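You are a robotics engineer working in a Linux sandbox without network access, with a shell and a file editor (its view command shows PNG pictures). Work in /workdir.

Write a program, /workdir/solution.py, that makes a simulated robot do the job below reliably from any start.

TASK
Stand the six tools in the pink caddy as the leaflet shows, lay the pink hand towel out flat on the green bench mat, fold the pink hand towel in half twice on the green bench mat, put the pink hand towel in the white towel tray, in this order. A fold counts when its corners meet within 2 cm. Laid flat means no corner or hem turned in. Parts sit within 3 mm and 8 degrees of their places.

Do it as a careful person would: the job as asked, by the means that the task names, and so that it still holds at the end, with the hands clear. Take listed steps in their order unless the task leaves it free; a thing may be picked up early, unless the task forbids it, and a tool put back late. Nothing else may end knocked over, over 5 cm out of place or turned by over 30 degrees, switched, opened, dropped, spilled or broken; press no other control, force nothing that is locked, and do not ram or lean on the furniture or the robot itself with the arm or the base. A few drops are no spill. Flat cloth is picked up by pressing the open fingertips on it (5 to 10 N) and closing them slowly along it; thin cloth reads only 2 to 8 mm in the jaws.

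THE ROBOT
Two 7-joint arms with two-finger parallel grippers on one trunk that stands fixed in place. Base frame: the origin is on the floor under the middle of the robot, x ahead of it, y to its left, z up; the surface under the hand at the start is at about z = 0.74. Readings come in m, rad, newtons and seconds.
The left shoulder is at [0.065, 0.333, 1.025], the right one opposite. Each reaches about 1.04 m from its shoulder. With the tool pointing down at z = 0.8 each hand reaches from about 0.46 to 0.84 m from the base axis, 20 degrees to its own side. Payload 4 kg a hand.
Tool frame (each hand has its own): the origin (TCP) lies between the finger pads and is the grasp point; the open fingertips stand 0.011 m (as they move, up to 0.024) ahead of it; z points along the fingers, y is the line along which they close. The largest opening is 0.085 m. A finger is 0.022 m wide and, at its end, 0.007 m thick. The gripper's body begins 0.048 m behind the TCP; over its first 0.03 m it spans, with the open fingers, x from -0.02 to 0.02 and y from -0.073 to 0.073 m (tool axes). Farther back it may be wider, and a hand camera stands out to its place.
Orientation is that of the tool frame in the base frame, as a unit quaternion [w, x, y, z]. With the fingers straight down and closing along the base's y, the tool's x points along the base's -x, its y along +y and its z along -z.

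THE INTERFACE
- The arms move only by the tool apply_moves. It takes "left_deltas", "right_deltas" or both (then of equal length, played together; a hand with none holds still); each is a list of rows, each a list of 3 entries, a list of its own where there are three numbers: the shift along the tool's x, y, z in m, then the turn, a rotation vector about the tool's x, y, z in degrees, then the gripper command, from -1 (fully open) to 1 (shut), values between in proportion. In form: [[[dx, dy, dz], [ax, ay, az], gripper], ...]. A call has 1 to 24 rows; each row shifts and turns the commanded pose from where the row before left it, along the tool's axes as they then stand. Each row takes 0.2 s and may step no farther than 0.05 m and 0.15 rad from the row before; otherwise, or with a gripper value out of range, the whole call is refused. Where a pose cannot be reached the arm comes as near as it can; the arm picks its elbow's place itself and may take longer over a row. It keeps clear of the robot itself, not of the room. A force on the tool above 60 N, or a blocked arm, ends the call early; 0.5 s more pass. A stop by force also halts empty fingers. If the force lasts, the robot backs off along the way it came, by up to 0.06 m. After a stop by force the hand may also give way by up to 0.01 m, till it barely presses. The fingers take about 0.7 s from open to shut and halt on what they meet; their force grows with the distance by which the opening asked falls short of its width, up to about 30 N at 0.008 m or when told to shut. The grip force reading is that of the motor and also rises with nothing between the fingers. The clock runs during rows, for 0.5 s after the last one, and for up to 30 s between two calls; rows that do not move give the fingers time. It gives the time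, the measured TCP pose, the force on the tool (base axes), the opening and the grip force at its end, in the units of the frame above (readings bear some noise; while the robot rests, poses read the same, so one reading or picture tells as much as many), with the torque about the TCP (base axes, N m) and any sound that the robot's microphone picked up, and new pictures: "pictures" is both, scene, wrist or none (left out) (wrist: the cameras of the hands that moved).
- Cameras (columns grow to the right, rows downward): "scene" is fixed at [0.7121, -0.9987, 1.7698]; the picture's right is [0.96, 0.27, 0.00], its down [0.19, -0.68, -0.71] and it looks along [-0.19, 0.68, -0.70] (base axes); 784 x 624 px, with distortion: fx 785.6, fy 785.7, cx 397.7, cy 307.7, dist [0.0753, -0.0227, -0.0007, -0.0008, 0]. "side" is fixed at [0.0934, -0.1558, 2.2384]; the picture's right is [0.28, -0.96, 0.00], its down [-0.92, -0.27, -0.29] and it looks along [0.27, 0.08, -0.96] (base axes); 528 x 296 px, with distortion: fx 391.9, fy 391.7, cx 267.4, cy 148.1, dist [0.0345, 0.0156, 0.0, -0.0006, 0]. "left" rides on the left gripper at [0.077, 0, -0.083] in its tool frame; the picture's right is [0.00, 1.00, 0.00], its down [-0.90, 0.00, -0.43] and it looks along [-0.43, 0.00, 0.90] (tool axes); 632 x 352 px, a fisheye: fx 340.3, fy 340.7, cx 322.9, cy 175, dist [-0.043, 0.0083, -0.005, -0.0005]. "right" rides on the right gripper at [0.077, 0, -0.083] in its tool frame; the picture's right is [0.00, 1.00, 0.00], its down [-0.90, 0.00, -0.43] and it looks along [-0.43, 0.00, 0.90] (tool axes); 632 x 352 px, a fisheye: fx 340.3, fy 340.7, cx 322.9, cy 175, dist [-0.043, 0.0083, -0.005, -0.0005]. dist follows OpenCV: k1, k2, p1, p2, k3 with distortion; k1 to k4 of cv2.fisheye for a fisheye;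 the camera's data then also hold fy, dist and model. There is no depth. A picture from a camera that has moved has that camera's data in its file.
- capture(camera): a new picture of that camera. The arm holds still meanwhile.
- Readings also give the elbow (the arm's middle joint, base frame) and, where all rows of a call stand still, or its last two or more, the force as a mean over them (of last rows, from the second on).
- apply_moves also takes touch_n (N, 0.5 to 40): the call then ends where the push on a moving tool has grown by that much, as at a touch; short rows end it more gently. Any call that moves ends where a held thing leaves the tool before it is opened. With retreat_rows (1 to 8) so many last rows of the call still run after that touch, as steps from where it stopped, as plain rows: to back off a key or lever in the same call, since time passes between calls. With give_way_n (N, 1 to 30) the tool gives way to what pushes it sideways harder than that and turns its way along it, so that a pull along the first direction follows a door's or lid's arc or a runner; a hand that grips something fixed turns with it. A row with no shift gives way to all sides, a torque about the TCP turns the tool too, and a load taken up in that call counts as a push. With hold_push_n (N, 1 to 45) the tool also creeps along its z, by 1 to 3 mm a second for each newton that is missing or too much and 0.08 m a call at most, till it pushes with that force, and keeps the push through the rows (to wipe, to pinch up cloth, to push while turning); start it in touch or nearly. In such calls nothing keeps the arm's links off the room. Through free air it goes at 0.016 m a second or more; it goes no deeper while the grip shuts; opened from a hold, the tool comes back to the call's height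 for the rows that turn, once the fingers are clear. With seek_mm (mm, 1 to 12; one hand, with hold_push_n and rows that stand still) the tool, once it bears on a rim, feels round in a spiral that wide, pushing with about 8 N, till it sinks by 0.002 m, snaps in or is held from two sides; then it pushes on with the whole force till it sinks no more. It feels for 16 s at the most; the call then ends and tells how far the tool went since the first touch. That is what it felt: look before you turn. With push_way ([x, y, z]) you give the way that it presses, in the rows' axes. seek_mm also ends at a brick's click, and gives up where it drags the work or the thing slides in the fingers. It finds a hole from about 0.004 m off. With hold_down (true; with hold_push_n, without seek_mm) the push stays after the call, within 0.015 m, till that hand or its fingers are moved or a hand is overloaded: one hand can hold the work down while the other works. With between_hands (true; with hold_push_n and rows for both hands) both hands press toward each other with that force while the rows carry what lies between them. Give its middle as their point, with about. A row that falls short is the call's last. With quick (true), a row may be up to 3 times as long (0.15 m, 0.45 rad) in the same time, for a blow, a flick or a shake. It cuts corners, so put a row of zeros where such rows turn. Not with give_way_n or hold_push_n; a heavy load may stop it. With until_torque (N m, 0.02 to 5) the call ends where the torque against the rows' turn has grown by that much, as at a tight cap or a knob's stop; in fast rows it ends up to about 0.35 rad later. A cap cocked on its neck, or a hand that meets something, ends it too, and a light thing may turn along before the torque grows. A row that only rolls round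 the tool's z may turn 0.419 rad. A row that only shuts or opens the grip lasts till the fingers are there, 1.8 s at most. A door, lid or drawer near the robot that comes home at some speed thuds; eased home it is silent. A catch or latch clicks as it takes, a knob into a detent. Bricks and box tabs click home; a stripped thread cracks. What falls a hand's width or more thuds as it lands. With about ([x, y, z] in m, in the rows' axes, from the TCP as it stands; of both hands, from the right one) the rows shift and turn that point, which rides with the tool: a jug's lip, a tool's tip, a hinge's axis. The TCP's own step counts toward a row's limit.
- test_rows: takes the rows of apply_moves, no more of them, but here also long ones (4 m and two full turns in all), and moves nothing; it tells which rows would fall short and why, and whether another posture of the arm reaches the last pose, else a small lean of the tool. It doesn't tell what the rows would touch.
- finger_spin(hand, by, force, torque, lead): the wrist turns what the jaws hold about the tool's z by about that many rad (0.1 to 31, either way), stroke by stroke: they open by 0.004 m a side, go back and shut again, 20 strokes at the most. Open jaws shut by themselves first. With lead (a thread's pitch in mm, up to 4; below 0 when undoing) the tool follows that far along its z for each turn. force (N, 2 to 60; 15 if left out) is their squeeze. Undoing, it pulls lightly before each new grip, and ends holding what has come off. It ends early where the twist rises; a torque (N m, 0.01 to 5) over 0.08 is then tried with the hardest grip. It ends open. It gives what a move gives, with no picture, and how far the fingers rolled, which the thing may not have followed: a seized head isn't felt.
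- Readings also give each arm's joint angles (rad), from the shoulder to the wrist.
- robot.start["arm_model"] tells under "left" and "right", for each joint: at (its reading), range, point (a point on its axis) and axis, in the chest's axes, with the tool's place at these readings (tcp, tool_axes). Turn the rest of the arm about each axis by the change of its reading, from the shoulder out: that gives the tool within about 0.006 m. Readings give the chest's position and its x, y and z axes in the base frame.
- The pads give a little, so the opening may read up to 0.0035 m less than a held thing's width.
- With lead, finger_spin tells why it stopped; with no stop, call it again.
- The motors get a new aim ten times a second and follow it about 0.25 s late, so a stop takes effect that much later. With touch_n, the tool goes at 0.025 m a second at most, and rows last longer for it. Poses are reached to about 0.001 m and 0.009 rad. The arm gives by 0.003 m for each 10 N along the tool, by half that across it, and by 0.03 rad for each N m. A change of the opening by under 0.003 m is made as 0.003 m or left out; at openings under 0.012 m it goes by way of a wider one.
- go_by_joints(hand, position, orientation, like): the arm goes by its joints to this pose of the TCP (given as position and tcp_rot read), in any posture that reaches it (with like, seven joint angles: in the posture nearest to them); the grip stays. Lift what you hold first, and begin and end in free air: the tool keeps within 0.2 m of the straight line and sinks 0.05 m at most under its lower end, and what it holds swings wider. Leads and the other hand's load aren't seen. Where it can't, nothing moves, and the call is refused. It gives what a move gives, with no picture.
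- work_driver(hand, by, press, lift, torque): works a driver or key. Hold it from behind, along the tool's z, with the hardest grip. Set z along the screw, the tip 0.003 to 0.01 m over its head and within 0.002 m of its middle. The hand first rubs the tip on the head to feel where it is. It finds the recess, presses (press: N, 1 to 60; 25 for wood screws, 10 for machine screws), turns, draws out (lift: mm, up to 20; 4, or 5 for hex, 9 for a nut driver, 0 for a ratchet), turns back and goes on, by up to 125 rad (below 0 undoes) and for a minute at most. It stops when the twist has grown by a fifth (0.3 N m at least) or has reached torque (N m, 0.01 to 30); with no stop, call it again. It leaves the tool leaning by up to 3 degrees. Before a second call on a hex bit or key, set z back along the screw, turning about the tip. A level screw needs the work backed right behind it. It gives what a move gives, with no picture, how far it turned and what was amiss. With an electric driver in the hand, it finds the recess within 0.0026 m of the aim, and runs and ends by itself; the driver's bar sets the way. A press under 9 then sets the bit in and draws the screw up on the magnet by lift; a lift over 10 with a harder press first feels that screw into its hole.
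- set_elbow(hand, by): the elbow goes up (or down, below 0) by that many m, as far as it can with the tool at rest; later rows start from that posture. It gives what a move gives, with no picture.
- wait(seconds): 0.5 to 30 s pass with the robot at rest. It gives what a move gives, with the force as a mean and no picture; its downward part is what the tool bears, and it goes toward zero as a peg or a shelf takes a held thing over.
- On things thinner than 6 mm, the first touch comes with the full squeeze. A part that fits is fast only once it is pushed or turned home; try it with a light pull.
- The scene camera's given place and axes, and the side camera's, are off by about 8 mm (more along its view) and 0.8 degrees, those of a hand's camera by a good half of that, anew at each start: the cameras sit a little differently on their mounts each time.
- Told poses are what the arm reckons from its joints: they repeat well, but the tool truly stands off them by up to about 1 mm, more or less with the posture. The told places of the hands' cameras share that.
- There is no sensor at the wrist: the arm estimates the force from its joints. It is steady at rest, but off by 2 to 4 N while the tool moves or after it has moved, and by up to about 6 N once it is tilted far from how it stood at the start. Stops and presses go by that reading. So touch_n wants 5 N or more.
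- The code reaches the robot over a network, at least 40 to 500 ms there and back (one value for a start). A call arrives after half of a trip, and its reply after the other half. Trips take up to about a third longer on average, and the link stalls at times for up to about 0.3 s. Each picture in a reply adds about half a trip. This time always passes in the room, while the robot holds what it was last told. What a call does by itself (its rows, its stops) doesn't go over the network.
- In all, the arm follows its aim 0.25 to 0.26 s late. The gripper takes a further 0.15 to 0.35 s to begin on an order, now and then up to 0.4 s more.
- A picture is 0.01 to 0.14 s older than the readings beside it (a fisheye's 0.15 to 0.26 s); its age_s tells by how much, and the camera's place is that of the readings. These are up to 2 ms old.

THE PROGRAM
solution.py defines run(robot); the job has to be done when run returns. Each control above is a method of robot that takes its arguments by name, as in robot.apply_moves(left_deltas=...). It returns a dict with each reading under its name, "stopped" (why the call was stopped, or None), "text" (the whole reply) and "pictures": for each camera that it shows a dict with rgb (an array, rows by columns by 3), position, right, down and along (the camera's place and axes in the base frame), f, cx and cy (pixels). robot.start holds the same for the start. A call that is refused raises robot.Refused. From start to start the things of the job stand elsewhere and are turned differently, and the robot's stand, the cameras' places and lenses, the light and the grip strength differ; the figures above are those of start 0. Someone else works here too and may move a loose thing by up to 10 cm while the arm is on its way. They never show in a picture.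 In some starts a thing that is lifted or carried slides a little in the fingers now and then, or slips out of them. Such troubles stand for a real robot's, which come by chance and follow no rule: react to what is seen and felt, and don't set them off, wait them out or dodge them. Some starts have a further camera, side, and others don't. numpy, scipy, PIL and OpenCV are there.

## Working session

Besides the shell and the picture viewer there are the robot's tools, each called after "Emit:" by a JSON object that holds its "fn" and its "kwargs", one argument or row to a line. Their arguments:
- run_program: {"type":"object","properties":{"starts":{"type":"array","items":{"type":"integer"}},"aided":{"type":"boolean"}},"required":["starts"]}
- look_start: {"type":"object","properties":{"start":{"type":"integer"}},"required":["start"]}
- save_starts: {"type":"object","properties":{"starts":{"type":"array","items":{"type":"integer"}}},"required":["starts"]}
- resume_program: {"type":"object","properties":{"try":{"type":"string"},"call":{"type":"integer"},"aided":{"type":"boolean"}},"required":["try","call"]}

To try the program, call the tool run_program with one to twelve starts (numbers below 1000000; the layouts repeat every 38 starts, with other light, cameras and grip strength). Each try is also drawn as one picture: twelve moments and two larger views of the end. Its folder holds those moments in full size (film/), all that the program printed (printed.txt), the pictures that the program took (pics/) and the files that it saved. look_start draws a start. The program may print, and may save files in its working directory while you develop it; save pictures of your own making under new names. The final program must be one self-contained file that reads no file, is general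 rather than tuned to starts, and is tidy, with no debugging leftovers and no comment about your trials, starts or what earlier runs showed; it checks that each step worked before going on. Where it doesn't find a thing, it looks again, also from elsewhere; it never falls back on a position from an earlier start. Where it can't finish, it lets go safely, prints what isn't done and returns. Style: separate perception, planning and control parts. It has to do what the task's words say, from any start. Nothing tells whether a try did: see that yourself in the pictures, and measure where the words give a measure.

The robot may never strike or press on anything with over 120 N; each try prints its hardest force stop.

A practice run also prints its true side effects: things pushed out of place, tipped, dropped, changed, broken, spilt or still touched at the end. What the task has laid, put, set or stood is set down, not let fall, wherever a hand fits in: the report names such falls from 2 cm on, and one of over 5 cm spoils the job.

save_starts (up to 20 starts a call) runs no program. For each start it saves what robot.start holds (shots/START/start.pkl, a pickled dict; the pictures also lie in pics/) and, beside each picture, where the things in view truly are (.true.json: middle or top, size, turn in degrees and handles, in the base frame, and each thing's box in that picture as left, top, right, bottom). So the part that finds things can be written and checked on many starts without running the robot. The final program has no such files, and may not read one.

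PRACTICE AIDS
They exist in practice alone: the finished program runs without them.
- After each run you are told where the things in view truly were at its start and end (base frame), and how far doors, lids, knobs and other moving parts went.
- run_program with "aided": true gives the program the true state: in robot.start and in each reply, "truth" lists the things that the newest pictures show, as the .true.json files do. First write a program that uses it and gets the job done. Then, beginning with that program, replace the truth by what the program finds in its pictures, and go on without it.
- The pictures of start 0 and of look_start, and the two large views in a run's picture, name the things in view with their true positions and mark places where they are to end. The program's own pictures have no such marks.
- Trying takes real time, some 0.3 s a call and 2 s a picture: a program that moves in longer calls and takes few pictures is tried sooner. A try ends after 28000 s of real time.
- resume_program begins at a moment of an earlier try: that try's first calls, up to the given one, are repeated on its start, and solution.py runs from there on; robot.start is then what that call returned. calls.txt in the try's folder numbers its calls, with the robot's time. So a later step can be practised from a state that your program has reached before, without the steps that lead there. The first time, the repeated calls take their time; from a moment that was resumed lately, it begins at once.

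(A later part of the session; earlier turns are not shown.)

```bash
cd /workdir && ls && ls src dev && wc -l src/*.py && cat dev/x5.py && ls runs | tail -20
```

```text
__pycache__
dev
pics
runs
shots
solution.py
src
src_bak_014
src_bak_022
src_bak_drape
start0
view
dev:
L.py
all.sh
build.sh
cal005.pkl
cheat.py
col.py
crop.py
ed.py
fc.py
film.py
fitcad.py
hooks.py
lg.sh
lib.py
mont.py
nofit.py
ovl.py
parts.txt
prof.py
res.py
sc.py
sh3.sh
show.py
skip.py
st.py
t1.py
t10.py
t11.py
t12.py
t13.py
t14.py
t2.py
t3.py
t4.py
t5.py
t6.py
t7.py
t8.py
t9.py
t_kin.py
tab.py
tf.py
tl.sh
tw.py
var.py
x1.py
x2.py
x3.py
x4.py
x5.py
x_base.py
x_cam.py
x_ctl.py
x_kin.py

src:
a_core.py
b_model.py
b_model0.py
c_cam.py
c_find.py
c_fit.py
c_towel.py
d_cloth.py
d_kin.py
d_plan.py
e_rig.py
e_tools.py
e_towel.py
f_run.py
   111 src/a_core.py
   253 src/b_model.py
     1 src/b_model0.py
   103 src/c_cam.py
   173 src/c_find.py
   151 src/c_fit.py
   123 src/c_towel.py
   382 src/d_cloth.py
    99 src/d_kin.py
   268 src/d_plan.py
   182 src/e_rig.py
   233 src/e_tools.py
   175 src/e_towel.py
    10 src/f_run.py
  2264 total

_PICS = 1
def fold(job, plan, steps):
    holds, lay = plan; rig = job.rig; U = at_height(direction(lay.way), 0)
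    _carry(job, holds, lay); _FILM[0] = 1
    job.take_hold(holds)
    rig.glide({hand: hold.laying(lay, lay.span) for hand, hold in holds.items()}, step=0.018)
    rig.robot.capture(camera="scene")
    ends = {n: lay.curve(H.side, 0)[-1] for n, H in holds.items()}
    lean = rot(at_height(direction(lay.way + 90), 0.0), lay.tilt)
    for ahead, up, w, rows in steps:   # in the leaned frame
        rig.glide({n: [by_fingertips(ends[n] + lean @ (ahead * U + up * UP), H.end, w)] for n, H in holds.items()}, w, rows=rows, rest=2 if abs(w - rig.opening["left"]) > 0.003 else 0)
        _towel("step")
        if (ahead, up, w, rows) == steps[0]: rig.robot.capture(camera="scene")
    job.lift_off(holds); rig.robot.capture(camera="scene"); _towel("look")
V = {32: (45, dict(height=0.04, short=0.01), [(-0.03, 0, 0.07, 3), (-0.03, 0.04, 0.07, 6)]),
     33: (0, dict(height=0.036, short=0.025), [(0.025, 0, 0.06, 3), (0.05, 0.003, 0.06, 4), (0.075, 0.01, 0.06, 4)]),
     34: (0, dict(height=0.055, short=0.03), [(0, 0, 0.03, 2), (0.03, -0.008, 0.03, 4), (0.06, -0.012, 0.03, 4)]),
     35: (0, dict(opening=0.045, hem=0.032), [(0, 0, 0.025, 2), (0.04, 0, 0.025, 5), (0.055, 0.015, 0.025, 3)])}
def run(robot):
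    job, sheet = resumed(robot, "/workdir/runs/029_start0/d020_towel.pkl")
    Turnover.tilt, k, steps = V[_RUN]; FOLD[2].update(k)
    fold(job, plan_second_fold(job.arounds(), sheet, 90), steps)
022_start21
022_start3
022_start40
022_start43
022_start48
022_start56
022_start8
022_start88
022_start90
022_start96
022_start99
023_start0
024_start0
025_start0
026_start0
027_start0
028_start0
029_start0
030_start0
031_start0
```

```bash
cd /workdir && cat src/d_cloth.py
```

```text
# ---------------------------------------------------------------- pinching and laying cloth

PINCH_OPENING, HOVER, WIPE = 0.05, 0.06, 0.025
HEM_INSET, SIDE_INSET = PINCH_OPENING / 2 + 0.01, 0.014
PITCHES = (0, 12, -12, 24, -24)
FARTHEST_HANG = 0.21


@dataclass
class Pinch:
    """Where on the towel a hand takes hold: for each turn off the best closing line, the place.

    The best closing line has the heading outward, toward the edge that will lead.
    """
    outward: float
    places: dict
    layers: int = 1
    opening: float = PINCH_OPENING
    skew: float = 0.0

    @property
    def point(self):
        return next(iter(self.places.values()))


@dataclass
class Lay:
    """How hanging cloth of some length is laid: the hands go the way and end about a point, at most span apart.

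    They start so far back that the lower hem is dragged a little, which keeps it from turning under.
    At the end the pinched pleat is wiped out, and the cloth so much farther ahead; with no wipe it stays as a crease.
    """
    end: np.ndarray
    way: float
    length: float
    span: float
    drag: float
    wipe: float = None
    floor: float = BENCH_Z
    layers: int = 1
    tilt: float = 0.0
    bow: float = 0.45

    def curve(self, side, span):
        """The fingertips' way on one side (1 is left, going forward)."""
        share = np.linspace(1, 0, 8)
        back = np.r_[(self.length + self.drag) * share * (1 - self.bow + self.bow * share), 0.0]
        xy = self.end + side * span / 2 * direction(self.way + 90) - np.outer(back, direction(self.way))
        return np.c_[xy, self.floor + np.r_[0.025 + self.length * share, 0.006 + self.layers * CLOTH]]

    def lifting(self, pose, top):
        halfway = pose.toward(top, 0.5)
        return [pose.raised(0.05), halfway.raised(min(0.05, 0.5 * (top.p[2] - pose.p[2]))), top]

    def leaving(self, R, opening):
        """How a hand with these axes lets go: its two shifts, and the opening."""
        ahead = at_height(direction(self.way), 0.0)
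        if self.tilt:
            return -0.035 * R[:, 2], 0.02 * UP, 0.025
        after = 0.02 * UP if self.wipe is None else self.wipe * ahead
        return opening / 2 * R[:, 1] * np.sign(R[:, 1] @ ahead), after, opening + 0.005


class Stowing(Lay):
    """How the folded towel is drawn into the tray, so low that the rim sweeps its trailing corners back."""

    def curve(self, side, span):
        back = [0.17, 0.14, 0.11, 0.08, 0.058, 0.035, 0.015, 0.0, 0.0]
        height = np.array([0.09, 0.085, 0.08, 0.072, 0.056, 0.04, 0.034, 0.03, 0.026])
        return np.c_[self.end - np.outer(back, direction(self.way)), BENCH_Z + height]

    def lifting(self, pose, top):
        return [pose.raised(0.03), pose.toward(top, 0.5).raised(0.04 * np.linalg.norm(pose.turn_to(top))), top]


@dataclass
class Turnover:
    """How an edge is laid on the opposite one: on each side the fingertips go in an arc from a start to an end.

    There they open a little and brush the pinched hem forward, so that it falls open.
    """
    starts: dict
    ends: dict
    way: float
    height: float
    brush: float
    wipe = None
    tilt = 0.0

    @property
    def span(self):
        return np.linalg.norm(self.starts[1] - self.starts[-1])

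    def curve(self, side, span):
        start, end = self.starts[side], self.ends[side]
        angle = np.radians(np.linspace(0, 180, 9))
        height = np.linspace(0.012, self.height, 9) + 0.375 * np.linalg.norm(end - start) * np.sin(angle)
        return np.c_[start + np.outer((1 - np.cos(angle)) / 2, end - start), BENCH_Z + height]

    def lifting(self, pose, top):
        return [top]

    def leaving(self, R, opening):
        ahead = at_height(direction(self.way), 0.0)
        return self.brush * ahead, 0.015 * (ahead + UP), 0.025


def by_fingertips(point, R, opening=0.0):
    """The hand's pose with the middle of its fingertips at the point."""
    return Pose(point - R[:, 2] * fingertip_reach(opening), R)


@dataclass
class Hold:
    """One hand's part in a carry: its pinch and pose there, its side, and its axes at the top and end of the lay."""
    pinch: Pinch
    pose: Pose
    side: int
    top: np.ndarray
    end: np.ndarray
    cost: float

    def lifting(self, lay, span):
        return lay.lifting(self.pose, self.laying(lay, span)[0])

    def laying(self, lay, span):
        points = lay.curve(self.side, span)
        shares = np.clip(np.linspace(0, 1.2, len(points)), 0, 1)
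        return [by_fingertips(point, Pose(point, self.top).toward(Pose(point, self.end), share).R)
                for point, share in zip(points, shares)]


def above(arm, pose):
    """The pose raised over all things."""
    return arm.within_reach(pose.raised(CEILING + 0.03 - pose.p[2]))


def aside(arm, pose):
    """The pose raised over all things, and toward the arm's own side."""
    return arm.within_reach(above(arm, pose).shifted([0, 0.08 * np.sign(arm.shoulder[1]), 0]))


def at_ease(arm, pose):
    q = arm.posture(pose)
    return q is not None and arm.joint_margin(q) > 0.1 and q[3] > 0.25


def ways_to_hold(around, pinch, lay, side, span):
    """The holds that one hand can take at a pinch and keep through the lay, with their postures; the best first."""
    arm, curve = around.arm, lay.curve(side, lay.span)
    choices = itertools.product(pinch.places, (90, -90), PITCHES)
    for turn, flip, pitch in sorted(choices, key=lambda choice: 1.5 * abs(choice[0]) + abs(choice[2])):
        R = hand_axes(pinch.outward + pinch.skew + turn + flip, pitch)
        height = BENCH_Z + pinch.layers * CLOTH + 0.011 * abs(R[2, 0])
        pose = by_fingertips(at_height(pinch.places[turn], height), R, pinch.opening)
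        if not (at_ease(arm, pose) and at_ease(arm, pose.raised(HOVER))):
            continue
        yaw = lay.way + turn + flip
        lean = rot(at_height(direction(lay.way + 90), 0.0), lay.tilt)
        last = curve[-1] + sum(lay.leaving(lean @ hand_axes(yaw), pinch.opening)[:2])
        tops = (rot("y", -tilt) @ hand_axes(yaw, pitch) for tilt in (0, 15, 30, 45, -15))
        top = next((R for R in tops if at_ease(arm, by_fingertips(curve[0], R))), None)
        ends = (lean @ hand_axes(yaw, end_pitch) for end_pitch in (pitch,) + PITCHES)
        end = next((R for R in ends if all(at_ease(arm, by_fingertips(p, R)) for p in (curve[-2], last))), None)
        if top is not None and end is not None:
            hold = Hold(pinch, pose, side, top, end, (1.5 * abs(turn) + abs(pitch)) / 20)
            postures = postures_along(around, hold, lay, span)
            if postures is not None:
                yield hold, postures


def postures_along(around, hold, lay, span):
    """The arm's postures at the poses of a carry, where it can follow them and keeps clear; else None."""
    arm, opening, laying = around.arm, hold.pinch.opening, hold.laying(lay, lay.span)
    *shifts, last_opening = lay.leaving(hold.end, opening)
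    stages = [(pose, opening) for pose in (above(arm, hold.pose), hold.pose.raised(HOVER), hold.pose)]
    stages += [(pose, 0.01) for pose in hold.lifting(lay, span) + laying[::2]]
    stages += [(laying[-1].shifted(sum(shifts) - 0.006 * UP), last_opening)]
    q, postures = arm.posture(stages[0][0]), []
    for pose, _ in stages:
        steps = None if q is None else arm.follow(q, [pose])
        if steps is None or arm.joint_margin(steps[-1]) < 0.08 or steps[-1][3] < 0.2:
            return None
        q = steps[-1]
        postures.append((pose, q))
    for (pose, q), (_, width) in zip(postures, stages):
        hand = {gripper(width): ORIGIN}
        if min(around.gap(pose, hand, q), around.leaflet_gap(pose, hand) + 0.03) < 0.002:
            return None
    return postures


def hands_apart(arms, first, second):
    hand = gripper(PINCH_OPENING)
    return all(gap_of_balls(arms[0].balls(qa), arms[1].balls(qb)) > 0.01 and gap_between(hand, a, hand, b) > 0.012
               for (a, qa), (b, qb) in zip(first, second))


def plan_carry(arounds, pinches, lay):
    """How the hands take hold at one or two pinches, so that they can lift the towel and lay it; or None."""
    if not all(pinch.places for pinch in pinches):
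        return None
    middle = np.mean([pinch.point for pinch in pinches], axis=0)
    span = np.linalg.norm(pinches[0].point - pinches[-1].point)
    sides = [int(np.sign(cross(direction(pinch.outward), pinch.point - middle))) for pinch in pinches]
    leftward = math.cos(math.radians(lay.way)) * sides[0]
    orders = [HANDS, HANDS[::-1]][::1 if leftward > 0 else -1][:1 if abs(leftward) > 0.7 else 2]
    for hands in orders:
        options = [list(itertools.islice(ways_to_hold(arounds[hand], pinch, lay, side, span), 8 if span else 1))
                   for hand, pinch, side in zip(hands, pinches, sides)]
        for choice in sorted(itertools.product(*options), key=lambda choice: sum(hold.cost for hold, _ in choice)):
            if not span or hands_apart([arounds[hand].arm for hand in hands], choice[0][1], choice[1][1]):
                return {hand: hold for hand, (hold, _) in zip(hands, choice)}, lay
    return None


def first_carry(arounds, wishes):
    """The plan for the first of these pinches and lays that the arms can do, or None."""
    return next(filter(None, (plan_carry(arounds, pinches, lay) for pinches, lay in wishes)), None)


# ---------------------------------------------------------------- spreading, folding and stowing


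def plan_spread_place(things):
    """Where the open towel is clear of all things and lies best on the mat: its middle and its turn."""
    rim = at_height(box(TOWEL_LENGTH, TOWEL_WIDTH), 0.0)
    rim = np.r_[rim, points_along(rim, np.roll(rim, -1, axis=0), 0.01)[0]]
    shifts = Chart((-0.035, -0.08), (-0.01, 0.1), 0.005).xy.reshape(-1, 2)
    best, most = None, -np.inf
    for turn in range(-30, 31, 3):
        points = things[MAT].p[:2] + shifts[:, None] + (rim @ rot("z", turn).T)[:, :2]
        room = np.min([off_footprint(*thing, points).min(axis=1) for thing in without(things).items()], axis=0)
        overhang = off_footprint(MAT, things[MAT], points).max(axis=1)
        merit = (2 * np.minimum(room, 0.012) + 0.5 * np.minimum(room, 0.035) - np.maximum(overhang, -0.01)
                 - 0.1 * np.linalg.norm(shifts - [-0.02, 0], axis=1) - 1e-4 * abs(turn))
        if merit.max() > most:
            best, most = (things[MAT].p[:2] + shifts[merit.argmax()], turn), merit.max()
    return best


def place_for_fingers(outline, tip, outward):
    """The place nearest to the tip at which both open fingertips stand on the cloth, or None."""
    chart = Chart(tip.point - 0.11, tip.point + 0.11, 0.001)
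    mask = cv2.fillPoly(np.zeros(chart.xy.shape[:2], np.float32), [np.round(chart.index(outline)).astype(np.int32)], 1)
    places = chart.xy[40:-40, 40:-40].reshape(-1, 2)
    soles = [along * direction(outward) + across * direction(outward + 90)
             for along in (-HEM_INSET, 0, HEM_INSET) for across in (-SIDE_INSET, SIDE_INSET)]
    places = places[np.all([sample(mask, chart.index(places + sole)) > 0.5 for sole in soles], axis=0)]
    return places[np.linalg.norm(places - tip.point, axis=1).argmin()] if len(places) else None


def pinch_at_tip(outline, tip, outward):
    places = {turn: place_for_fingers(outline, tip, outward + turn) for turn in (0, 20, -20, 40, -40, 65, -65)}
    return Pinch(outward, {turn: place for turn, place in places.items() if place is not None})


def edges_to_take(outline, tips):
    """Pairs of tips that may be the ends of a short edge, each with a merit and the edge's outward heading."""
    found = []
    for first, second in itertools.permutations(tips, 2):
        edge = second.point - first.point
        length, outward = np.linalg.norm(edge), heading(edge) - 90
        beyond = ((outline - first.point) @ direction(outward)).max()
        if 0.11 < length < TOWEL_WIDTH + 0.015 and beyond < 0.06:
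            unlike = sum(abs(tip.angle - 90) for tip in (first, second))
            found.append((0.5 * length - 0.001 * unlike - 1.5 * beyond, first, second, wrap(outward)))
    return found


def lays_of_spreading(mat, place, away):
    """Ways to lay the hanging towel at the place, going away from the robot or toward it; the best first."""
    middle, turn = place
    way, length = turn + (0 if away else 180), TOWEL_LENGTH - HEM_INSET - PINCH_OPENING / 2
    end = middle + (length - TOWEL_LENGTH / 2 - WIPE) * direction(way)
    if away:
        options = [(end - short * direction(way), drag) for short in (0, 0.015, 0.03) for drag in (0.08, 0.05)]
    else:
        end = end + (end[0] + length - mat.p[0] - FARTHEST_HANG) * direction(way)
        options = [(end + drag * direction(way), drag) for drag in DRAGS]
    return [Lay(end, way, length, TOWEL_WIDTH - 2 * SIDE_INSET, drag, WIPE) for end, drag in options]


DRAGS = (0.03, 0.015, 0.0)


def plan_spreading(arounds, outline, place, away):
    """A carry that takes the towel by the ends of a short edge and lays it out at the place.

    Away tells whether its far edge is to be preferred, or its near one. Where no edge can be had,
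    one hand draws out a tip.
    """
    mat, tips = arounds["left"].mat, tips_of(outline)
    edges = edges_to_take(outline, tips)
    edges.sort(key=lambda edge: -edge[0] - 0.06 * math.cos(math.radians(edge[3])) * (1 if away else -1))

    def wishes():
        for _, first, second, outward in edges[:4]:
            pinches = [pinch_at_tip(outline, tip, outward + np.clip(wrap(along - 90 - outward), -40, 40))
                       for tip, along in ((first, first.going), (second, second.coming))]
            for lay in lays_of_spreading(mat, place, abs(outward) < 120):
                yield pinches, lay
        for tip in sorted(tips, key=lambda tip: abs(tip.angle - 90)):
            lay = Lay(place[0] + 0.11 * direction(place[1]), place[1], 0.3, 0.0, 0.03, WIPE)
            yield [pinch_at_tip(outline, tip, tip.outward)], lay

    return first_carry(arounds, wishes())


FOLD = {1: dict(opening=0.05, side=0.019, skew=8, back=0.005),
        2: dict(opening=0.05, hem=0.04, side=0.026, short=0.038, height=0.04, brush=0.04)}


def plan_first_fold(arounds, sheet, way, place, leftward):
    """Taken by the middles of its long edges, the towel hangs folded in half, and is laid so; or None.

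    The pinches are askew, which shifts the upper half a little to the left or right. The second fold
    pushes that half out by twice as much, so that all four corners end together.
    """
    F = FOLD[1]
    right_front, left_front, left_back, right_back = np.roll(sheet.corners, -sheet.toward(way), axis=0)
    left, right = (left_front + left_back) / 2, (right_front + right_back) / 2
    way, inward = heading(left - right) - 90, F["side"] * unit(right - left)
    points = np.array([left + inward, right - inward]) - F["back"] * direction(way)
    length = TOWEL_LENGTH / 2 - F["opening"] / 2
    lay = Lay(place + (length - TOWEL_LENGTH / 4) * direction(way), way, length, np.linalg.norm(points[0] - points[1]), 0.05, layers=3)
    return plan_carry(arounds, [Pinch(way, {0: point}, 1, F["opening"], leftward * F["skew"]) for point in points], lay)


def plan_turnover(arounds, sheet, way, draw):
    """The carry that draws the towel back and turns its rear edge over on the one that faces the way; or None."""
    F = FOLD[2]
    right_front, left_front, left_back, right_back = np.roll(sheet.corners, -sheet.toward(way), axis=0)
    ahead, left = unit(right_front + left_front - left_back - right_back), unit(left_back - right_back)
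    points = {1: left_back - F["side"] * left + F["hem"] * ahead, -1: right_back + F["side"] * left + F["hem"] * ahead}
    middle = (left_front + right_front) / 2 - (F["hem"] + F["opening"] / 2 + F["short"] + draw) * ahead
    span, across = np.linalg.norm(points[1] - points[-1]), unit(left_front - right_front)
    lay = Turnover({side: point - draw * ahead for side, point in points.items()},
                   {side: middle + side * span / 2 * across for side in points}, heading(ahead), F["height"], F["brush"])
    return plan_carry(arounds, [Pinch(lay.way, {0: point}, 2, F["opening"]) for point in points.values()], lay)


def plan_second_fold(arounds, sheet, way):
    return next(filter(None, (plan_turnover(arounds, sheet, way, draw) for draw in (0.0, 0.04, 0.08))), None)


def sheet_at(middle, turn, length, width):
    corners = at_height(box(length, width), 0.0) @ rot("z", turn).T
    return Sheet(middle + points_along(corners, np.roll(corners, -1, axis=0), OUTLINE_STEP)[0][:, :2])


def plan_folding(arounds, sheet):
    """The carry of the first fold and the way of the second, such that the arms can do both; or None."""
    k = int((sheet.sides[:2] + sheet.sides[2:]).argmax())
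    away = wrap(heading(sheet.edges[k] - sheet.edges[k + 2]), 180)
    places = sorted((sheet.middle + shift * direction(away) for shift in np.arange(-0.12, 0.09, 0.03)),
                    key=lambda place: abs(place[0] - HANDY_REACH))
    for place, second in itertools.product(places[:4], (away + 90, away - 90)):
        if plan_second_fold(arounds, sheet_at(place, away, TOWEL_LENGTH / 2, TOWEL_WIDTH + 0.01), second):
            for first in (away + 180, away):
                plan = plan_first_fold(arounds, sheet, first, place, np.sign(wrap(second - first)))
                if plan:
                    return plan, second
    return None


HANDY_REACH = 0.5
STOW = dict(opening=0.07, inset=0.045, wipe=0.0, drag=0.05, aside=0.0)


def plan_stowing(arounds, sheet, crease_heading, tray):
    """Taken near its last crease, the folded towel is drawn into the middle of the tray."""
    k = sheet.toward(crease_heading)
    outward, depth = heading(sheet.edges[k]) - 90, sheet.sides[[k - 1, (k + 1) % 4]].mean()
    point = sheet.corners[k] + sheet.edges[k] / 2 - STOW["inset"] * direction(outward)
    pinch, length = Pinch(outward, {0: point}, 4, STOW["opening"]), depth - STOW["inset"] - STOW["opening"] / 2
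    nearest = outward + wrap(tray.yaw - outward, 180)
    ways = sorted((nearest, nearest + 180), key=lambda way: direction(way) @ (point - tray.p[:2]))
    return first_carry(arounds, (([pinch], Stowing(tray.p[:2] + (length - depth / 2) * direction(way), way, length, 0.0, 0.0, 0.0, layers=4))
                                 for way in ways))
```

```bash
cd /workdir && cat src/e_towel.py src/c_towel.py src/f_run.py
```

```text
# ---------------------------------------------------------------- the towel


class TowelJob:
    """Spreads the towel, folds it twice and puts it in the tray."""

    eye = "left"

    def __init__(self, bench):
        self.bench, self.rig, self.things = bench, bench.rig, bench.things
        self.place, self.away = None, True

    def arounds(self, *ignored):
        things = {shape: pose for shape, pose in self.things.items() if shape not in ignored}
        return {hand: Surroundings(self.rig.arms[hand], things) for hand in HANDS}

    def look(self, target=None, z=BENCH_Z + CLOTH):
        """The towel's outline."""
        if target is None:
            target = self.things[MAT].p[:2] if self.place is None else self.place[0]
        self.bench.park(other(self.eye))
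        views = []
        for yaw, height in ((180, 0.5), (180, 0.55), (90, 0.5), (270, 0.5)):
            view = self.bench.look_at(self.eye, target, yaw, height, 8)
            if view is None:
                continue
            views.append(view)
            outline = towel_outline([view], self.things[MAT], z)
            if outline is not None:
                if seen_whole(outline, view):
                    self.view = view
                    return outline
                target = (outline.min(axis=0) + outline.max(axis=0)) / 2
        outline = towel_outline(views, self.things[MAT], z) if views else None
        if outline is None:
            raise Setback("the towel was not found")
        self.view = views[-1]
        return outline

    def find_tray(self):
        self.things[MAT] = find_mat([self.view]) or self.things[MAT]
        mat = self.things[MAT].p
        self.things[TRAY] = find_tray(self.view, self.things[MAT]) or self.bench.search(
            self.eye, lambda view: find_tray(view, self.things[MAT]), [(mat + [0, -0.2, 0], 180), (mat + [0, -0.2, 0], 90)], "tray")
        self.place = plan_spread_place(self.things)

    def holding(self, hands):
        return [hand for hand in hands if self.rig.width(hand) > 0.0015]

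    def pinch(self, poses, push):
        """Presses the open fingertips on the cloth and closes them along it."""
        rig = self.rig
        rig.glide({hand: [pose.raised(0.014)] for hand, pose in poses.items()}, step=0.02)
        rig.glide({hand: [pose.raised(-0.002)] for hand, pose in poses.items()}, step=0.004, touch_n=10)
        rig.set_fingers(poses, None, rows=5, rest=0, hold_push_n=push)
        rig.set_fingers(poses, 0.0, rows=5, rest=0, hold_push_n=push)
        for _ in range(2):
            if self.shift(dict.fromkeys(poses, 0.008 * UP), step=0.004, rest=2):
                break

    def approach(self, holds):
        """Brings the hands over their pinches; two of them come the last part together, each from its own side."""
        bench, arms = self.bench, self.rig.arms
        if self.eye not in holds:
            bench.park(self.eye)
        for hand in sorted(holds, key=lambda hand: hand != self.eye):
            bench.travel(hand, (aside if len(holds) == 2 else above)(arms[hand], holds[hand].pose))
        self.rig.glide({hand: [above(arms[hand], hold.pose), hold.pose.raised(HOVER)] for hand, hold in holds.items()})

    push = 8

    def take_hold(self, holds):
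        """Pinches the towel with each of the hands; one that gets nothing tries again. True if all hold it."""
        rig = self.rig
        opening = max(hold.pinch.opening for hold in holds.values())
        rig.set_fingers(holds, opening, rest=0)
        self.approach(holds)
        empty = list(holds)
        for attempt in range(2):
            if attempt:
                rig.set_fingers(empty, opening)
            self.pinch({hand: holds[hand].pose for hand in empty}, self.push)
            empty = [hand for hand in holds if hand not in self.holding(holds)]
            if not empty:
                return True
        rig.glide({hand: [hold.pose.raised(0.008)] for hand, hold in holds.items()}, step=0.01)
        rig.set_fingers(holds, opening, rows=3)
        self.lift_off(holds)
        return False

    def shift(self, shifts, opening=None, **manner):
        return self.rig.glide({hand: [self.rig.aims[hand].shifted(by)] for hand, by in shifts.items()}, opening, **manner)

    def lift_off(self, hands):
        """Takes the hands up from the cloth; two of them then part."""
        rig = self.rig
        rig.glide({hand: [rig.arms[hand].within_reach(rig.aims[hand].raised(HOVER))] for hand in hands}, step=0.02)
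        if len(hands) == 2:
            rig.glide({hand: [place(rig.arms[hand], rig.aims[hand]) for place in (above, aside)] for hand in hands})

    def let_go(self, holds, lay):
        """Wipes the pinched pleat out as the fingers open, or else tips it forward."""
        moves = {hand: lay.leaving(hold.end, hold.pinch.opening) for hand, hold in holds.items()}
        first, second, openings = ({hand: move[k] for hand, move in moves.items()} for k in range(3))
        if isinstance(lay, Turnover):
            self.rig.set_fingers(holds, max(openings.values()), rows=2, rest=2)
            self.shift(first, step=0.008)
            self.shift(second, step=0.008)
        elif lay.wipe is None:
            self.rig.set_fingers(holds, 0.015, rows=1, rest=2)
            self.shift(first, max(openings.values()), rows=4, rest=2)
        else:
            self.shift(dict.fromkeys(holds, -0.012 * UP), step=0.004, touch_n=7)
            self.shift(first, max(openings.values()), rows=8, rest=1, hold_push_n=6)
            if lay.wipe:
                self.shift(second, step=0.006, hold_push_n=6)
        self.lift_off(holds)

    def carry(self, holds, lay):
        """Pinches the towel, lifts it till it hangs free, draws it taut and lays it. True if it stayed in hand."""
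        rig = self.rig
        if not self.take_hold(holds):
            return False
        points = [hold.pose.to_world(UP * fingertip_reach(0.0)) for hold in holds.values()]
        span = min(np.linalg.norm(points[0] - points[-1]), lay.span)
        rig.glide({hand: hold.lifting(lay, span) for hand, hold in holds.items()}, step=0.025, rest=1)
        if lay.span > span + 0.002 and len(self.holding(holds)) == 2:
            if rig.glide({hand: hold.laying(lay, lay.span)[:1] for hand, hold in holds.items()}, step=0.004, touch_n=5):
                span = lay.span
            else:
                tips = [rig.pose(hand).to_world(UP * fingertip_reach(0.0)) for hand in HANDS]
                span = np.linalg.norm(tips[0] - tips[1]) - 0.006
        rig.glide({hand: hold.laying(lay, span) for hand, hold in holds.items()}, step=0.025)
        kept = len(self.holding(holds)) == len(holds)
        self.let_go(holds, lay)
        return kept

    def turn_over(self, holds, lay):
        """Pinches an edge, carries it over and brushes its hem open."""
        rig = self.rig
        if not self.take_hold(holds):
            return False
        rig.glide({hand: hold.laying(lay, lay.span) for hand, hold in holds.items()}, step=0.018)
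        self.let_go(holds, lay)
        return True

    def spread(self):
        for _ in range(6):
            outline = self.look()
            if self.place is None:
                self.find_tray()
            sheet = Sheet(outline)
            if sheet.is_flat() and off_footprint(MAT, self.things[MAT], outline).max() < 0.012:
                return sheet
            plan = plan_spreading(self.arounds(), outline, self.place, self.away)
            if plan is None:
                raise Setback("the towel cannot be gripped where it lies")
            self.away = abs(wrap(plan[1].way)) > 90
            self.carry(*plan)
        raise Setback("the towel does not lie flat")

    def run(self):
        for shape in [shape for shape in self.things if shape.name == "towel"]:
            del self.things[shape]
        sheet = self.spread()
        (holds, first), second = plan_folding(self.arounds(), sheet)
        self.carry(holds, first)
        sheet = Sheet(self.look(z=BENCH_Z + 2 * CLOTH))
        self.turn_over(*plan_second_fold(self.arounds(), sheet, second))
        sheet = Sheet(self.look(z=BENCH_Z + 3 * CLOTH))
        tray = self.things[TRAY]
        self.carry(*plan_stowing(self.arounds(TRAY), sheet, second + 180, tray))
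        sheet = Sheet(self.look(tray.p[:2] + [0, 0.08], z=BENCH_Z + 4 * CLOTH))


# ---------------------------------------------------------------- the towel's outline

OUTLINE_STEP = 0.002


def towel_outline(views, mat, z=BENCH_Z + CLOTH):
    """The outline of the towel from above, counterclockwise in even steps, or None."""
    chart = bench_chart(mat, 0.001)
    mask = cv2.GaussianBlur(chart.shows(views, ["towel", "washed-out towel"], z), (0, 0), 1.0) > 0.5
    contours, _ = cv2.findContours(mask.astype(np.uint8), cv2.RETR_EXTERNAL, cv2.CHAIN_APPROX_NONE)
    if not contours:
        return None
    outline = ndimage.gaussian_filter1d(chart.place(max(contours, key=cv2.contourArea)[:, 0]), 1.5, axis=0, mode="wrap")
    if abs(area_of(outline)) < 0.004:
        return None
    outline = np.r_[outline, outline[:1]][::int(np.sign(area_of(outline)))]
    along = np.r_[0, np.cumsum(np.linalg.norm(np.diff(outline, axis=0), axis=1))]
    steps = np.arange(0, along[-1], OUTLINE_STEP)
    return np.stack([np.interp(steps, along, outline[:, k]) for k in range(2)], axis=1)


def cross(a, b):
    return a[..., 0] * b[..., 1] - a[..., 1] * b[..., 0]


def area_of(outline):
    return cross(outline, np.roll(outline, -1, axis=0)).sum() / 2


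def seen_whole(outline, view):
    """Whether the view shows the bench all round the outline."""
    outward = unit(np.roll(outline, -3, axis=0) - np.roll(outline, 3, axis=0))[:, ::-1] * [1, -1]
    return (view.covers(at_height(outline + 0.005 * outward, BENCH_Z)) < 0.5).sum() < 3


def heap_of(outline):
    """The crumpled towel as a thing to keep clear of: its shape and pose."""
    middle = outline.mean(axis=0)
    hull = cv2.convexHull((outline - middle).astype(np.float32))
    section = cv2.approxPolyDP(hull, 0.005, True)[:, 0].astype(float)
    return Shape("towel", [Solid("towel", section, 0, 0.05)]), upright(middle, BENCH_Z, 0)


@dataclass(eq=False)
class Tip:
    """A point of the outline that stands out, and the headings in which the outline comes and goes."""
    point: np.ndarray
    coming: float
    going: float

    @property
    def angle(self):
        return 180 - wrap(self.going - self.coming)

    @property
    def outward(self):
        return self.coming + wrap(self.going - self.coming) / 2 - 90


def tips_of(outline):
    def ahead(steps):
        return np.roll(outline, -steps, axis=0)

    before, after = unit(outline - ahead(-10)), unit(ahead(10) - outline)
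    turn = np.degrees(np.arctan2(cross(before, after), (before * after).sum(axis=1)))
    peaks = np.flatnonzero((turn >= ndimage.maximum_filter1d(turn, 21, mode="wrap")) & (turn > 30))
    return [Tip(outline[k], heading(ahead(-3)[k] - ahead(-16)[k]), heading(ahead(16)[k] - ahead(3)[k])) for k in peaks]


class Sheet:
    """The four-sided figure that fits an outline: its corners, counterclockwise, and how well it fits."""

    def __init__(self, outline):
        self.outline = outline
        corners = cv2.boxPoints(cv2.minAreaRect((outline * 1000).astype(np.float32))).astype(float) / 1000
        self.corners = corners[::int(np.sign(area_of(corners)))]
        for _ in range(3):
            depths = self.depths(outline)
            nearest = np.abs(depths).argmin(axis=1)
            lines = [self.side_line(k, outline[nearest == k]) for k in range(4)]
            self.corners = np.array([p + u * cross(q - p, v) / cross(u, v)
                                     for (p, u), (q, v) in zip(lines[-1:] + lines, lines)])
        self.dent = np.abs(self.depths(outline).min(axis=1)).max()
        self.bluntness = np.linalg.norm(self.corners[:, None] - outline, axis=-1).min(axis=1)

    @property
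    def edges(self):
        return np.roll(self.corners, -1, axis=0) - self.corners

    @property
    def sides(self):
        return np.linalg.norm(self.edges, axis=1)

    @property
    def middle(self):
        return self.corners.mean(axis=0)

    def depths(self, points):
        """How far inside each of the sides the points lie."""
        return cross(unit(self.edges), points[:, None] - self.corners)

    def side_line(self, k, points):
        """A point on the line that fits the points of a side, and its direction."""
        along = unit(self.edges[k])
        if len(points) < 15:
            return self.corners[k], along
        vx, vy, x, y = cv2.fitLine((points * 1000).astype(np.float32), cv2.DIST_HUBER, 1.0, 0.01, 0.01).ravel()
        fitted = np.array([vx, vy], float)
        return np.array([x, y], float) / 1000, fitted if abs(fitted @ along) > 0.9 else along

    def toward(self, bearing):
        """The number of the side that faces most nearly this way."""
        return int(cross(direction(bearing), unit(self.edges)).argmax())

    def misfit(self, length, width):
        """How far the sides are, at most, from those of such a rectangle."""
        return min(np.abs(self.sides - np.tile(pair, 2)).max() for pair in ((length, width), (width, length)))

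    def is_flat(self):
        return (self.misfit(TOWEL_LENGTH, TOWEL_WIDTH) < 0.01 and self.bluntness.max() < 0.008 and self.dent < 0.008
                and area_of(self.outline) > 0.97 * TOWEL_LENGTH * TOWEL_WIDTH)


def run(robot):
    bench = Bench(Rig(robot))
    try:
        bench.find_mat()
        CaddyJob(bench).run()
        TowelJob(bench).run()
    except Setback as setback:
        print(f"Not done: {setback}.")
```

Emit:
{"fn": "resume_program", "kwargs": {
  "try": "029_start0",
  "call": 77,
  "aided": true
}}

```text
start 0: the program crashed; ended at 215 s after 0 calls; force stops 0; side effects: none; picture: runs/032_start0/film.png
truly, at the start (base frame, m): manicure caddy middle [0.533, 0.343, 0.76], turned -109.0 degrees; almond oil bottle middle [0.381, 0.247, 0.784], turned -99.0 degrees; shine block middle [0.368, 0.167, 0.789], turned -99.0 degrees; glass nail file middle [0.375, 0.206, 0.806], turned -99.0 degrees; dusting brush middle [0.293, 0.296, 0.789], turned 137.0 degrees; corrector pen middle [0.39, 0.287, 0.8], turned -99.0 degrees; balm stick middle [0.395, 0.327, 0.781], turned -99.0 degrees; pink hand towel middle [0.462, -0.126, 0.759], its own corners [[0.44, -0.096, 0.743], [0.394, -0.217, 0.743], [0.635, -0.175, 0.743], [0.504, 0.025, 0.745]], 44% lying open; green bench mat top [0.488, -0.07, 0.74], turned -90.0 degrees; towel tray top [0.527, -0.32, 0.744], turned -100.0 degrees; left manicure caddy parts board middle [0.385, 0.267, 0.752], turned -99.0 degrees; white towel tray middle [0.527, -0.32, 0.755], turned -100.0 degrees
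truly, at the end (base frame, m): manicure caddy middle [0.533, 0.343, 0.76], turned -109.0 degrees; almond oil bottle middle [0.381, 0.247, 0.784], turned -99.0 degrees; shine block middle [0.368, 0.167, 0.789], turned -99.0 degrees; glass nail file middle [0.375, 0.206, 0.806], turned -99.0 degrees; dusting brush middle [0.293, 0.296, 0.789], turned 137.0 degrees; corrector pen middle [0.39, 0.287, 0.8], turned -99.0 degrees; balm stick middle [0.395, 0.327, 0.781], turned -99.0 degrees; pink hand towel middle [0.506, -0.03, 0.746], its own corners [[0.583, 0.109, 0.743], [0.585, -0.17, 0.743], [0.592, -0.165, 0.753], [0.593, 0.111, 0.753]], 51% lying open; green bench mat top [0.488, -0.07, 0.74], turned -90.0 degrees; towel tray top [0.527, -0.32, 0.744], turned -100.0 degrees; white towel tray middle [0.527, -0.32, 0.755], turned -100.0 degrees
Traceback (most recent call last):
  File "solution.py", line 2409, in run
    fold(job, plan_second_fold(job.arounds(), sheet, 90), steps)
    ~~~~^^^^^^^^^^^^^^^^^^^^^^^^^^^^^^^^^^^^^^^^^^^^^^^^^^^^^^^^
  File "solution.py", line 2390, in fold
    holds, lay = plan; rig = job.rig; U = at_height(direction(lay.way), 0)
    ^^^^^^^^^^
TypeError: cannot unpack non-iterable NoneType object
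```

Emit:
{"fn": "resume_program", "kwargs": {
  "try": "029_start0",
  "call": 77,
  "aided": true
}}

```text
start 0: the program ran to its end; ended at 250 s after 18 calls; force stops 0; side effects: none; picture: runs/033_start0/film.png
truly, at the start (base frame, m): manicure caddy middle [0.533, 0.343, 0.76], turned -109.0 degrees; almond oil bottle middle [0.381, 0.247, 0.784], turned -99.0 degrees; shine block middle [0.368, 0.167, 0.789], turned -99.0 degrees; glass nail file middle [0.375, 0.206, 0.806], turned -99.0 degrees; dusting brush middle [0.293, 0.296, 0.789], turned 137.0 degrees; corrector pen middle [0.39, 0.287, 0.8], turned -99.0 degrees; balm stick middle [0.395, 0.327, 0.781], turned -99.0 degrees; pink hand towel middle [0.462, -0.126, 0.759], its own corners [[0.44, -0.096, 0.743], [0.394, -0.217, 0.743], [0.635, -0.175, 0.743], [0.504, 0.025, 0.745]], 44% lying open; green bench mat top [0.488, -0.07, 0.74], turned -90.0 degrees; towel tray top [0.527, -0.32, 0.744], turned -100.0 degrees; left manicure caddy parts board middle [0.385, 0.267, 0.752], turned -99.0 degrees; white towel tray middle [0.527, -0.32, 0.755], turned -100.0 degrees
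truly, at the end (base frame, m): manicure caddy middle [0.533, 0.343, 0.76], turned -109.0 degrees; almond oil bottle middle [0.381, 0.247, 0.784], turned -99.0 degrees; shine block middle [0.368, 0.167, 0.789], turned -99.0 degrees; glass nail file middle [0.375, 0.206, 0.806], turned -99.0 degrees; dusting brush middle [0.293, 0.296, 0.789], turned 137.0 degrees; corrector pen middle [0.39, 0.287, 0.8], turned -99.0 degrees; balm stick middle [0.395, 0.327, 0.781], turned -99.0 degrees; pink hand towel middle [0.504, 0.028, 0.755], its own corners [[0.587, 0.086, 0.743], [0.568, 0.005, 0.768], [0.59, 0.027, 0.778], [0.597, 0.088, 0.752]], 23% lying open; green bench mat top [0.488, -0.07, 0.74], turned -90.0 degrees; towel tray top [0.527, -0.32, 0.744], turned -100.0 degrees; left manicure caddy parts board middle [0.385, 0.267, 0.752], turned -99.0 degrees; white towel tray middle [0.527, -0.32, 0.755], turned -100.0 degrees; manicure caddy leaflet middle [0.824, -0.155, 0.873], turned -88.0 degrees
```

Emit:
{"fn": "resume_program", "kwargs": {
  "try": "029_start0",
  "call": 77,
  "aided": true
}}

```text
start 0: the program ran to its end; ended at 251 s after 18 calls; force stops 0; side effects: none; picture: runs/034_start0/film.png
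truly, at the start (base frame, m): manicure caddy middle [0.533, 0.343, 0.76], turned -109.0 degrees; almond oil bottle middle [0.381, 0.247, 0.784], turned -99.0 degrees; shine block middle [0.368, 0.167, 0.789], turned -99.0 degrees; glass nail file middle [0.375, 0.206, 0.806], turned -99.0 degrees; dusting brush middle [0.293, 0.296, 0.789], turned 137.0 degrees; corrector pen middle [0.39, 0.287, 0.8], turned -99.0 degrees; balm stick middle [0.395, 0.327, 0.781], turned -99.0 degrees; pink hand towel middle [0.462, -0.126, 0.759], its own corners [[0.44, -0.096, 0.743], [0.394, -0.217, 0.743], [0.635, -0.175, 0.743], [0.504, 0.025, 0.745]], 44% lying open; green bench mat top [0.488, -0.07, 0.74], turned -90.0 degrees; towel tray top [0.527, -0.32, 0.744], turned -100.0 degrees; left manicure caddy parts board middle [0.385, 0.267, 0.752], turned -99.0 degrees; white towel tray middle [0.527, -0.32, 0.755], turned -100.0 degrees
truly, at the end (base frame, m): manicure caddy middle [0.533, 0.343, 0.76], turned -109.0 degrees; almond oil bottle middle [0.381, 0.247, 0.784], turned -99.0 degrees; shine block middle [0.368, 0.167, 0.789], turned -99.0 degrees; glass nail file middle [0.375, 0.206, 0.806], turned -99.0 degrees; dusting brush middle [0.293, 0.296, 0.789], turned 137.0 degrees; corrector pen middle [0.39, 0.287, 0.8], turned -99.0 degrees; balm stick middle [0.395, 0.327, 0.781], turned -99.0 degrees; pink hand towel middle [0.508, 0.025, 0.756], its own corners [[0.59, 0.083, 0.743], [0.573, 0.004, 0.767], [0.589, 0.014, 0.772], [0.599, 0.085, 0.753]], 25% lying open; green bench mat top [0.488, -0.07, 0.74], turned -90.0 degrees; towel tray top [0.527, -0.32, 0.744], turned -100.0 degrees; left manicure caddy parts board middle [0.385, 0.267, 0.752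], turned -99.0 degrees; white towel tray middle [0.527, -0.32, 0.755], turned -100.0 degrees; manicure caddy leaflet middle [0.824, -0.155, 0.873], turned -88.0 degrees
```

Emit:
{"fn": "resume_program", "kwargs": {
  "try": "029_start0",
  "call": 77,
  "aided": true
}}

```text
start 0: the program ran to its end; ended at 250 s after 18 calls; force stops 0; side effects: none; picture: runs/035_start0/film.png
truly, at the start (base frame, m): manicure caddy middle [0.533, 0.343, 0.76], turned -109.0 degrees; almond oil bottle middle [0.381, 0.247, 0.784], turned -99.0 degrees; shine block middle [0.368, 0.167, 0.789], turned -99.0 degrees; glass nail file middle [0.375, 0.206, 0.806], turned -99.0 degrees; dusting brush middle [0.293, 0.296, 0.789], turned 137.0 degrees; corrector pen middle [0.39, 0.287, 0.8], turned -99.0 degrees; balm stick middle [0.395, 0.327, 0.781], turned -99.0 degrees; pink hand towel middle [0.462, -0.126, 0.759], its own corners [[0.44, -0.096, 0.743], [0.394, -0.217, 0.743], [0.635, -0.175, 0.743], [0.504, 0.025, 0.745]], 44% lying open; green bench mat top [0.488, -0.07, 0.74], turned -90.0 degrees; towel tray top [0.527, -0.32, 0.744], turned -100.0 degrees; left manicure caddy parts board middle [0.385, 0.267, 0.752], turned -99.0 degrees; white towel tray middle [0.527, -0.32, 0.755], turned -100.0 degrees
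truly, at the end (base frame, m): manicure caddy middle [0.533, 0.343, 0.76], turned -109.0 degrees; almond oil bottle middle [0.381, 0.247, 0.784], turned -99.0 degrees; shine block middle [0.368, 0.167, 0.789], turned -99.0 degrees; glass nail file middle [0.375, 0.206, 0.806], turned -99.0 degrees; dusting brush middle [0.293, 0.296, 0.789], turned 137.0 degrees; corrector pen middle [0.39, 0.287, 0.8], turned -99.0 degrees; balm stick middle [0.395, 0.327, 0.781], turned -99.0 degrees; pink hand towel middle [0.505, 0.029, 0.756], its own corners [[0.588, 0.087, 0.743], [0.564, 0.009, 0.766], [0.59, 0.03, 0.78], [0.598, 0.089, 0.753]], 24% lying open; green bench mat top [0.488, -0.07, 0.74], turned -90.0 degrees; towel tray top [0.527, -0.32, 0.744], turned -100.0 degrees; left manicure caddy parts board middle [0.385, 0.267, 0.752], turned -99.0 degrees; white towel tray middle [0.527, -0.32, 0.755], turned -100.0 degrees; manicure caddy leaflet middle [0.824, -0.155, 0.873], turned -88.0 degrees
```

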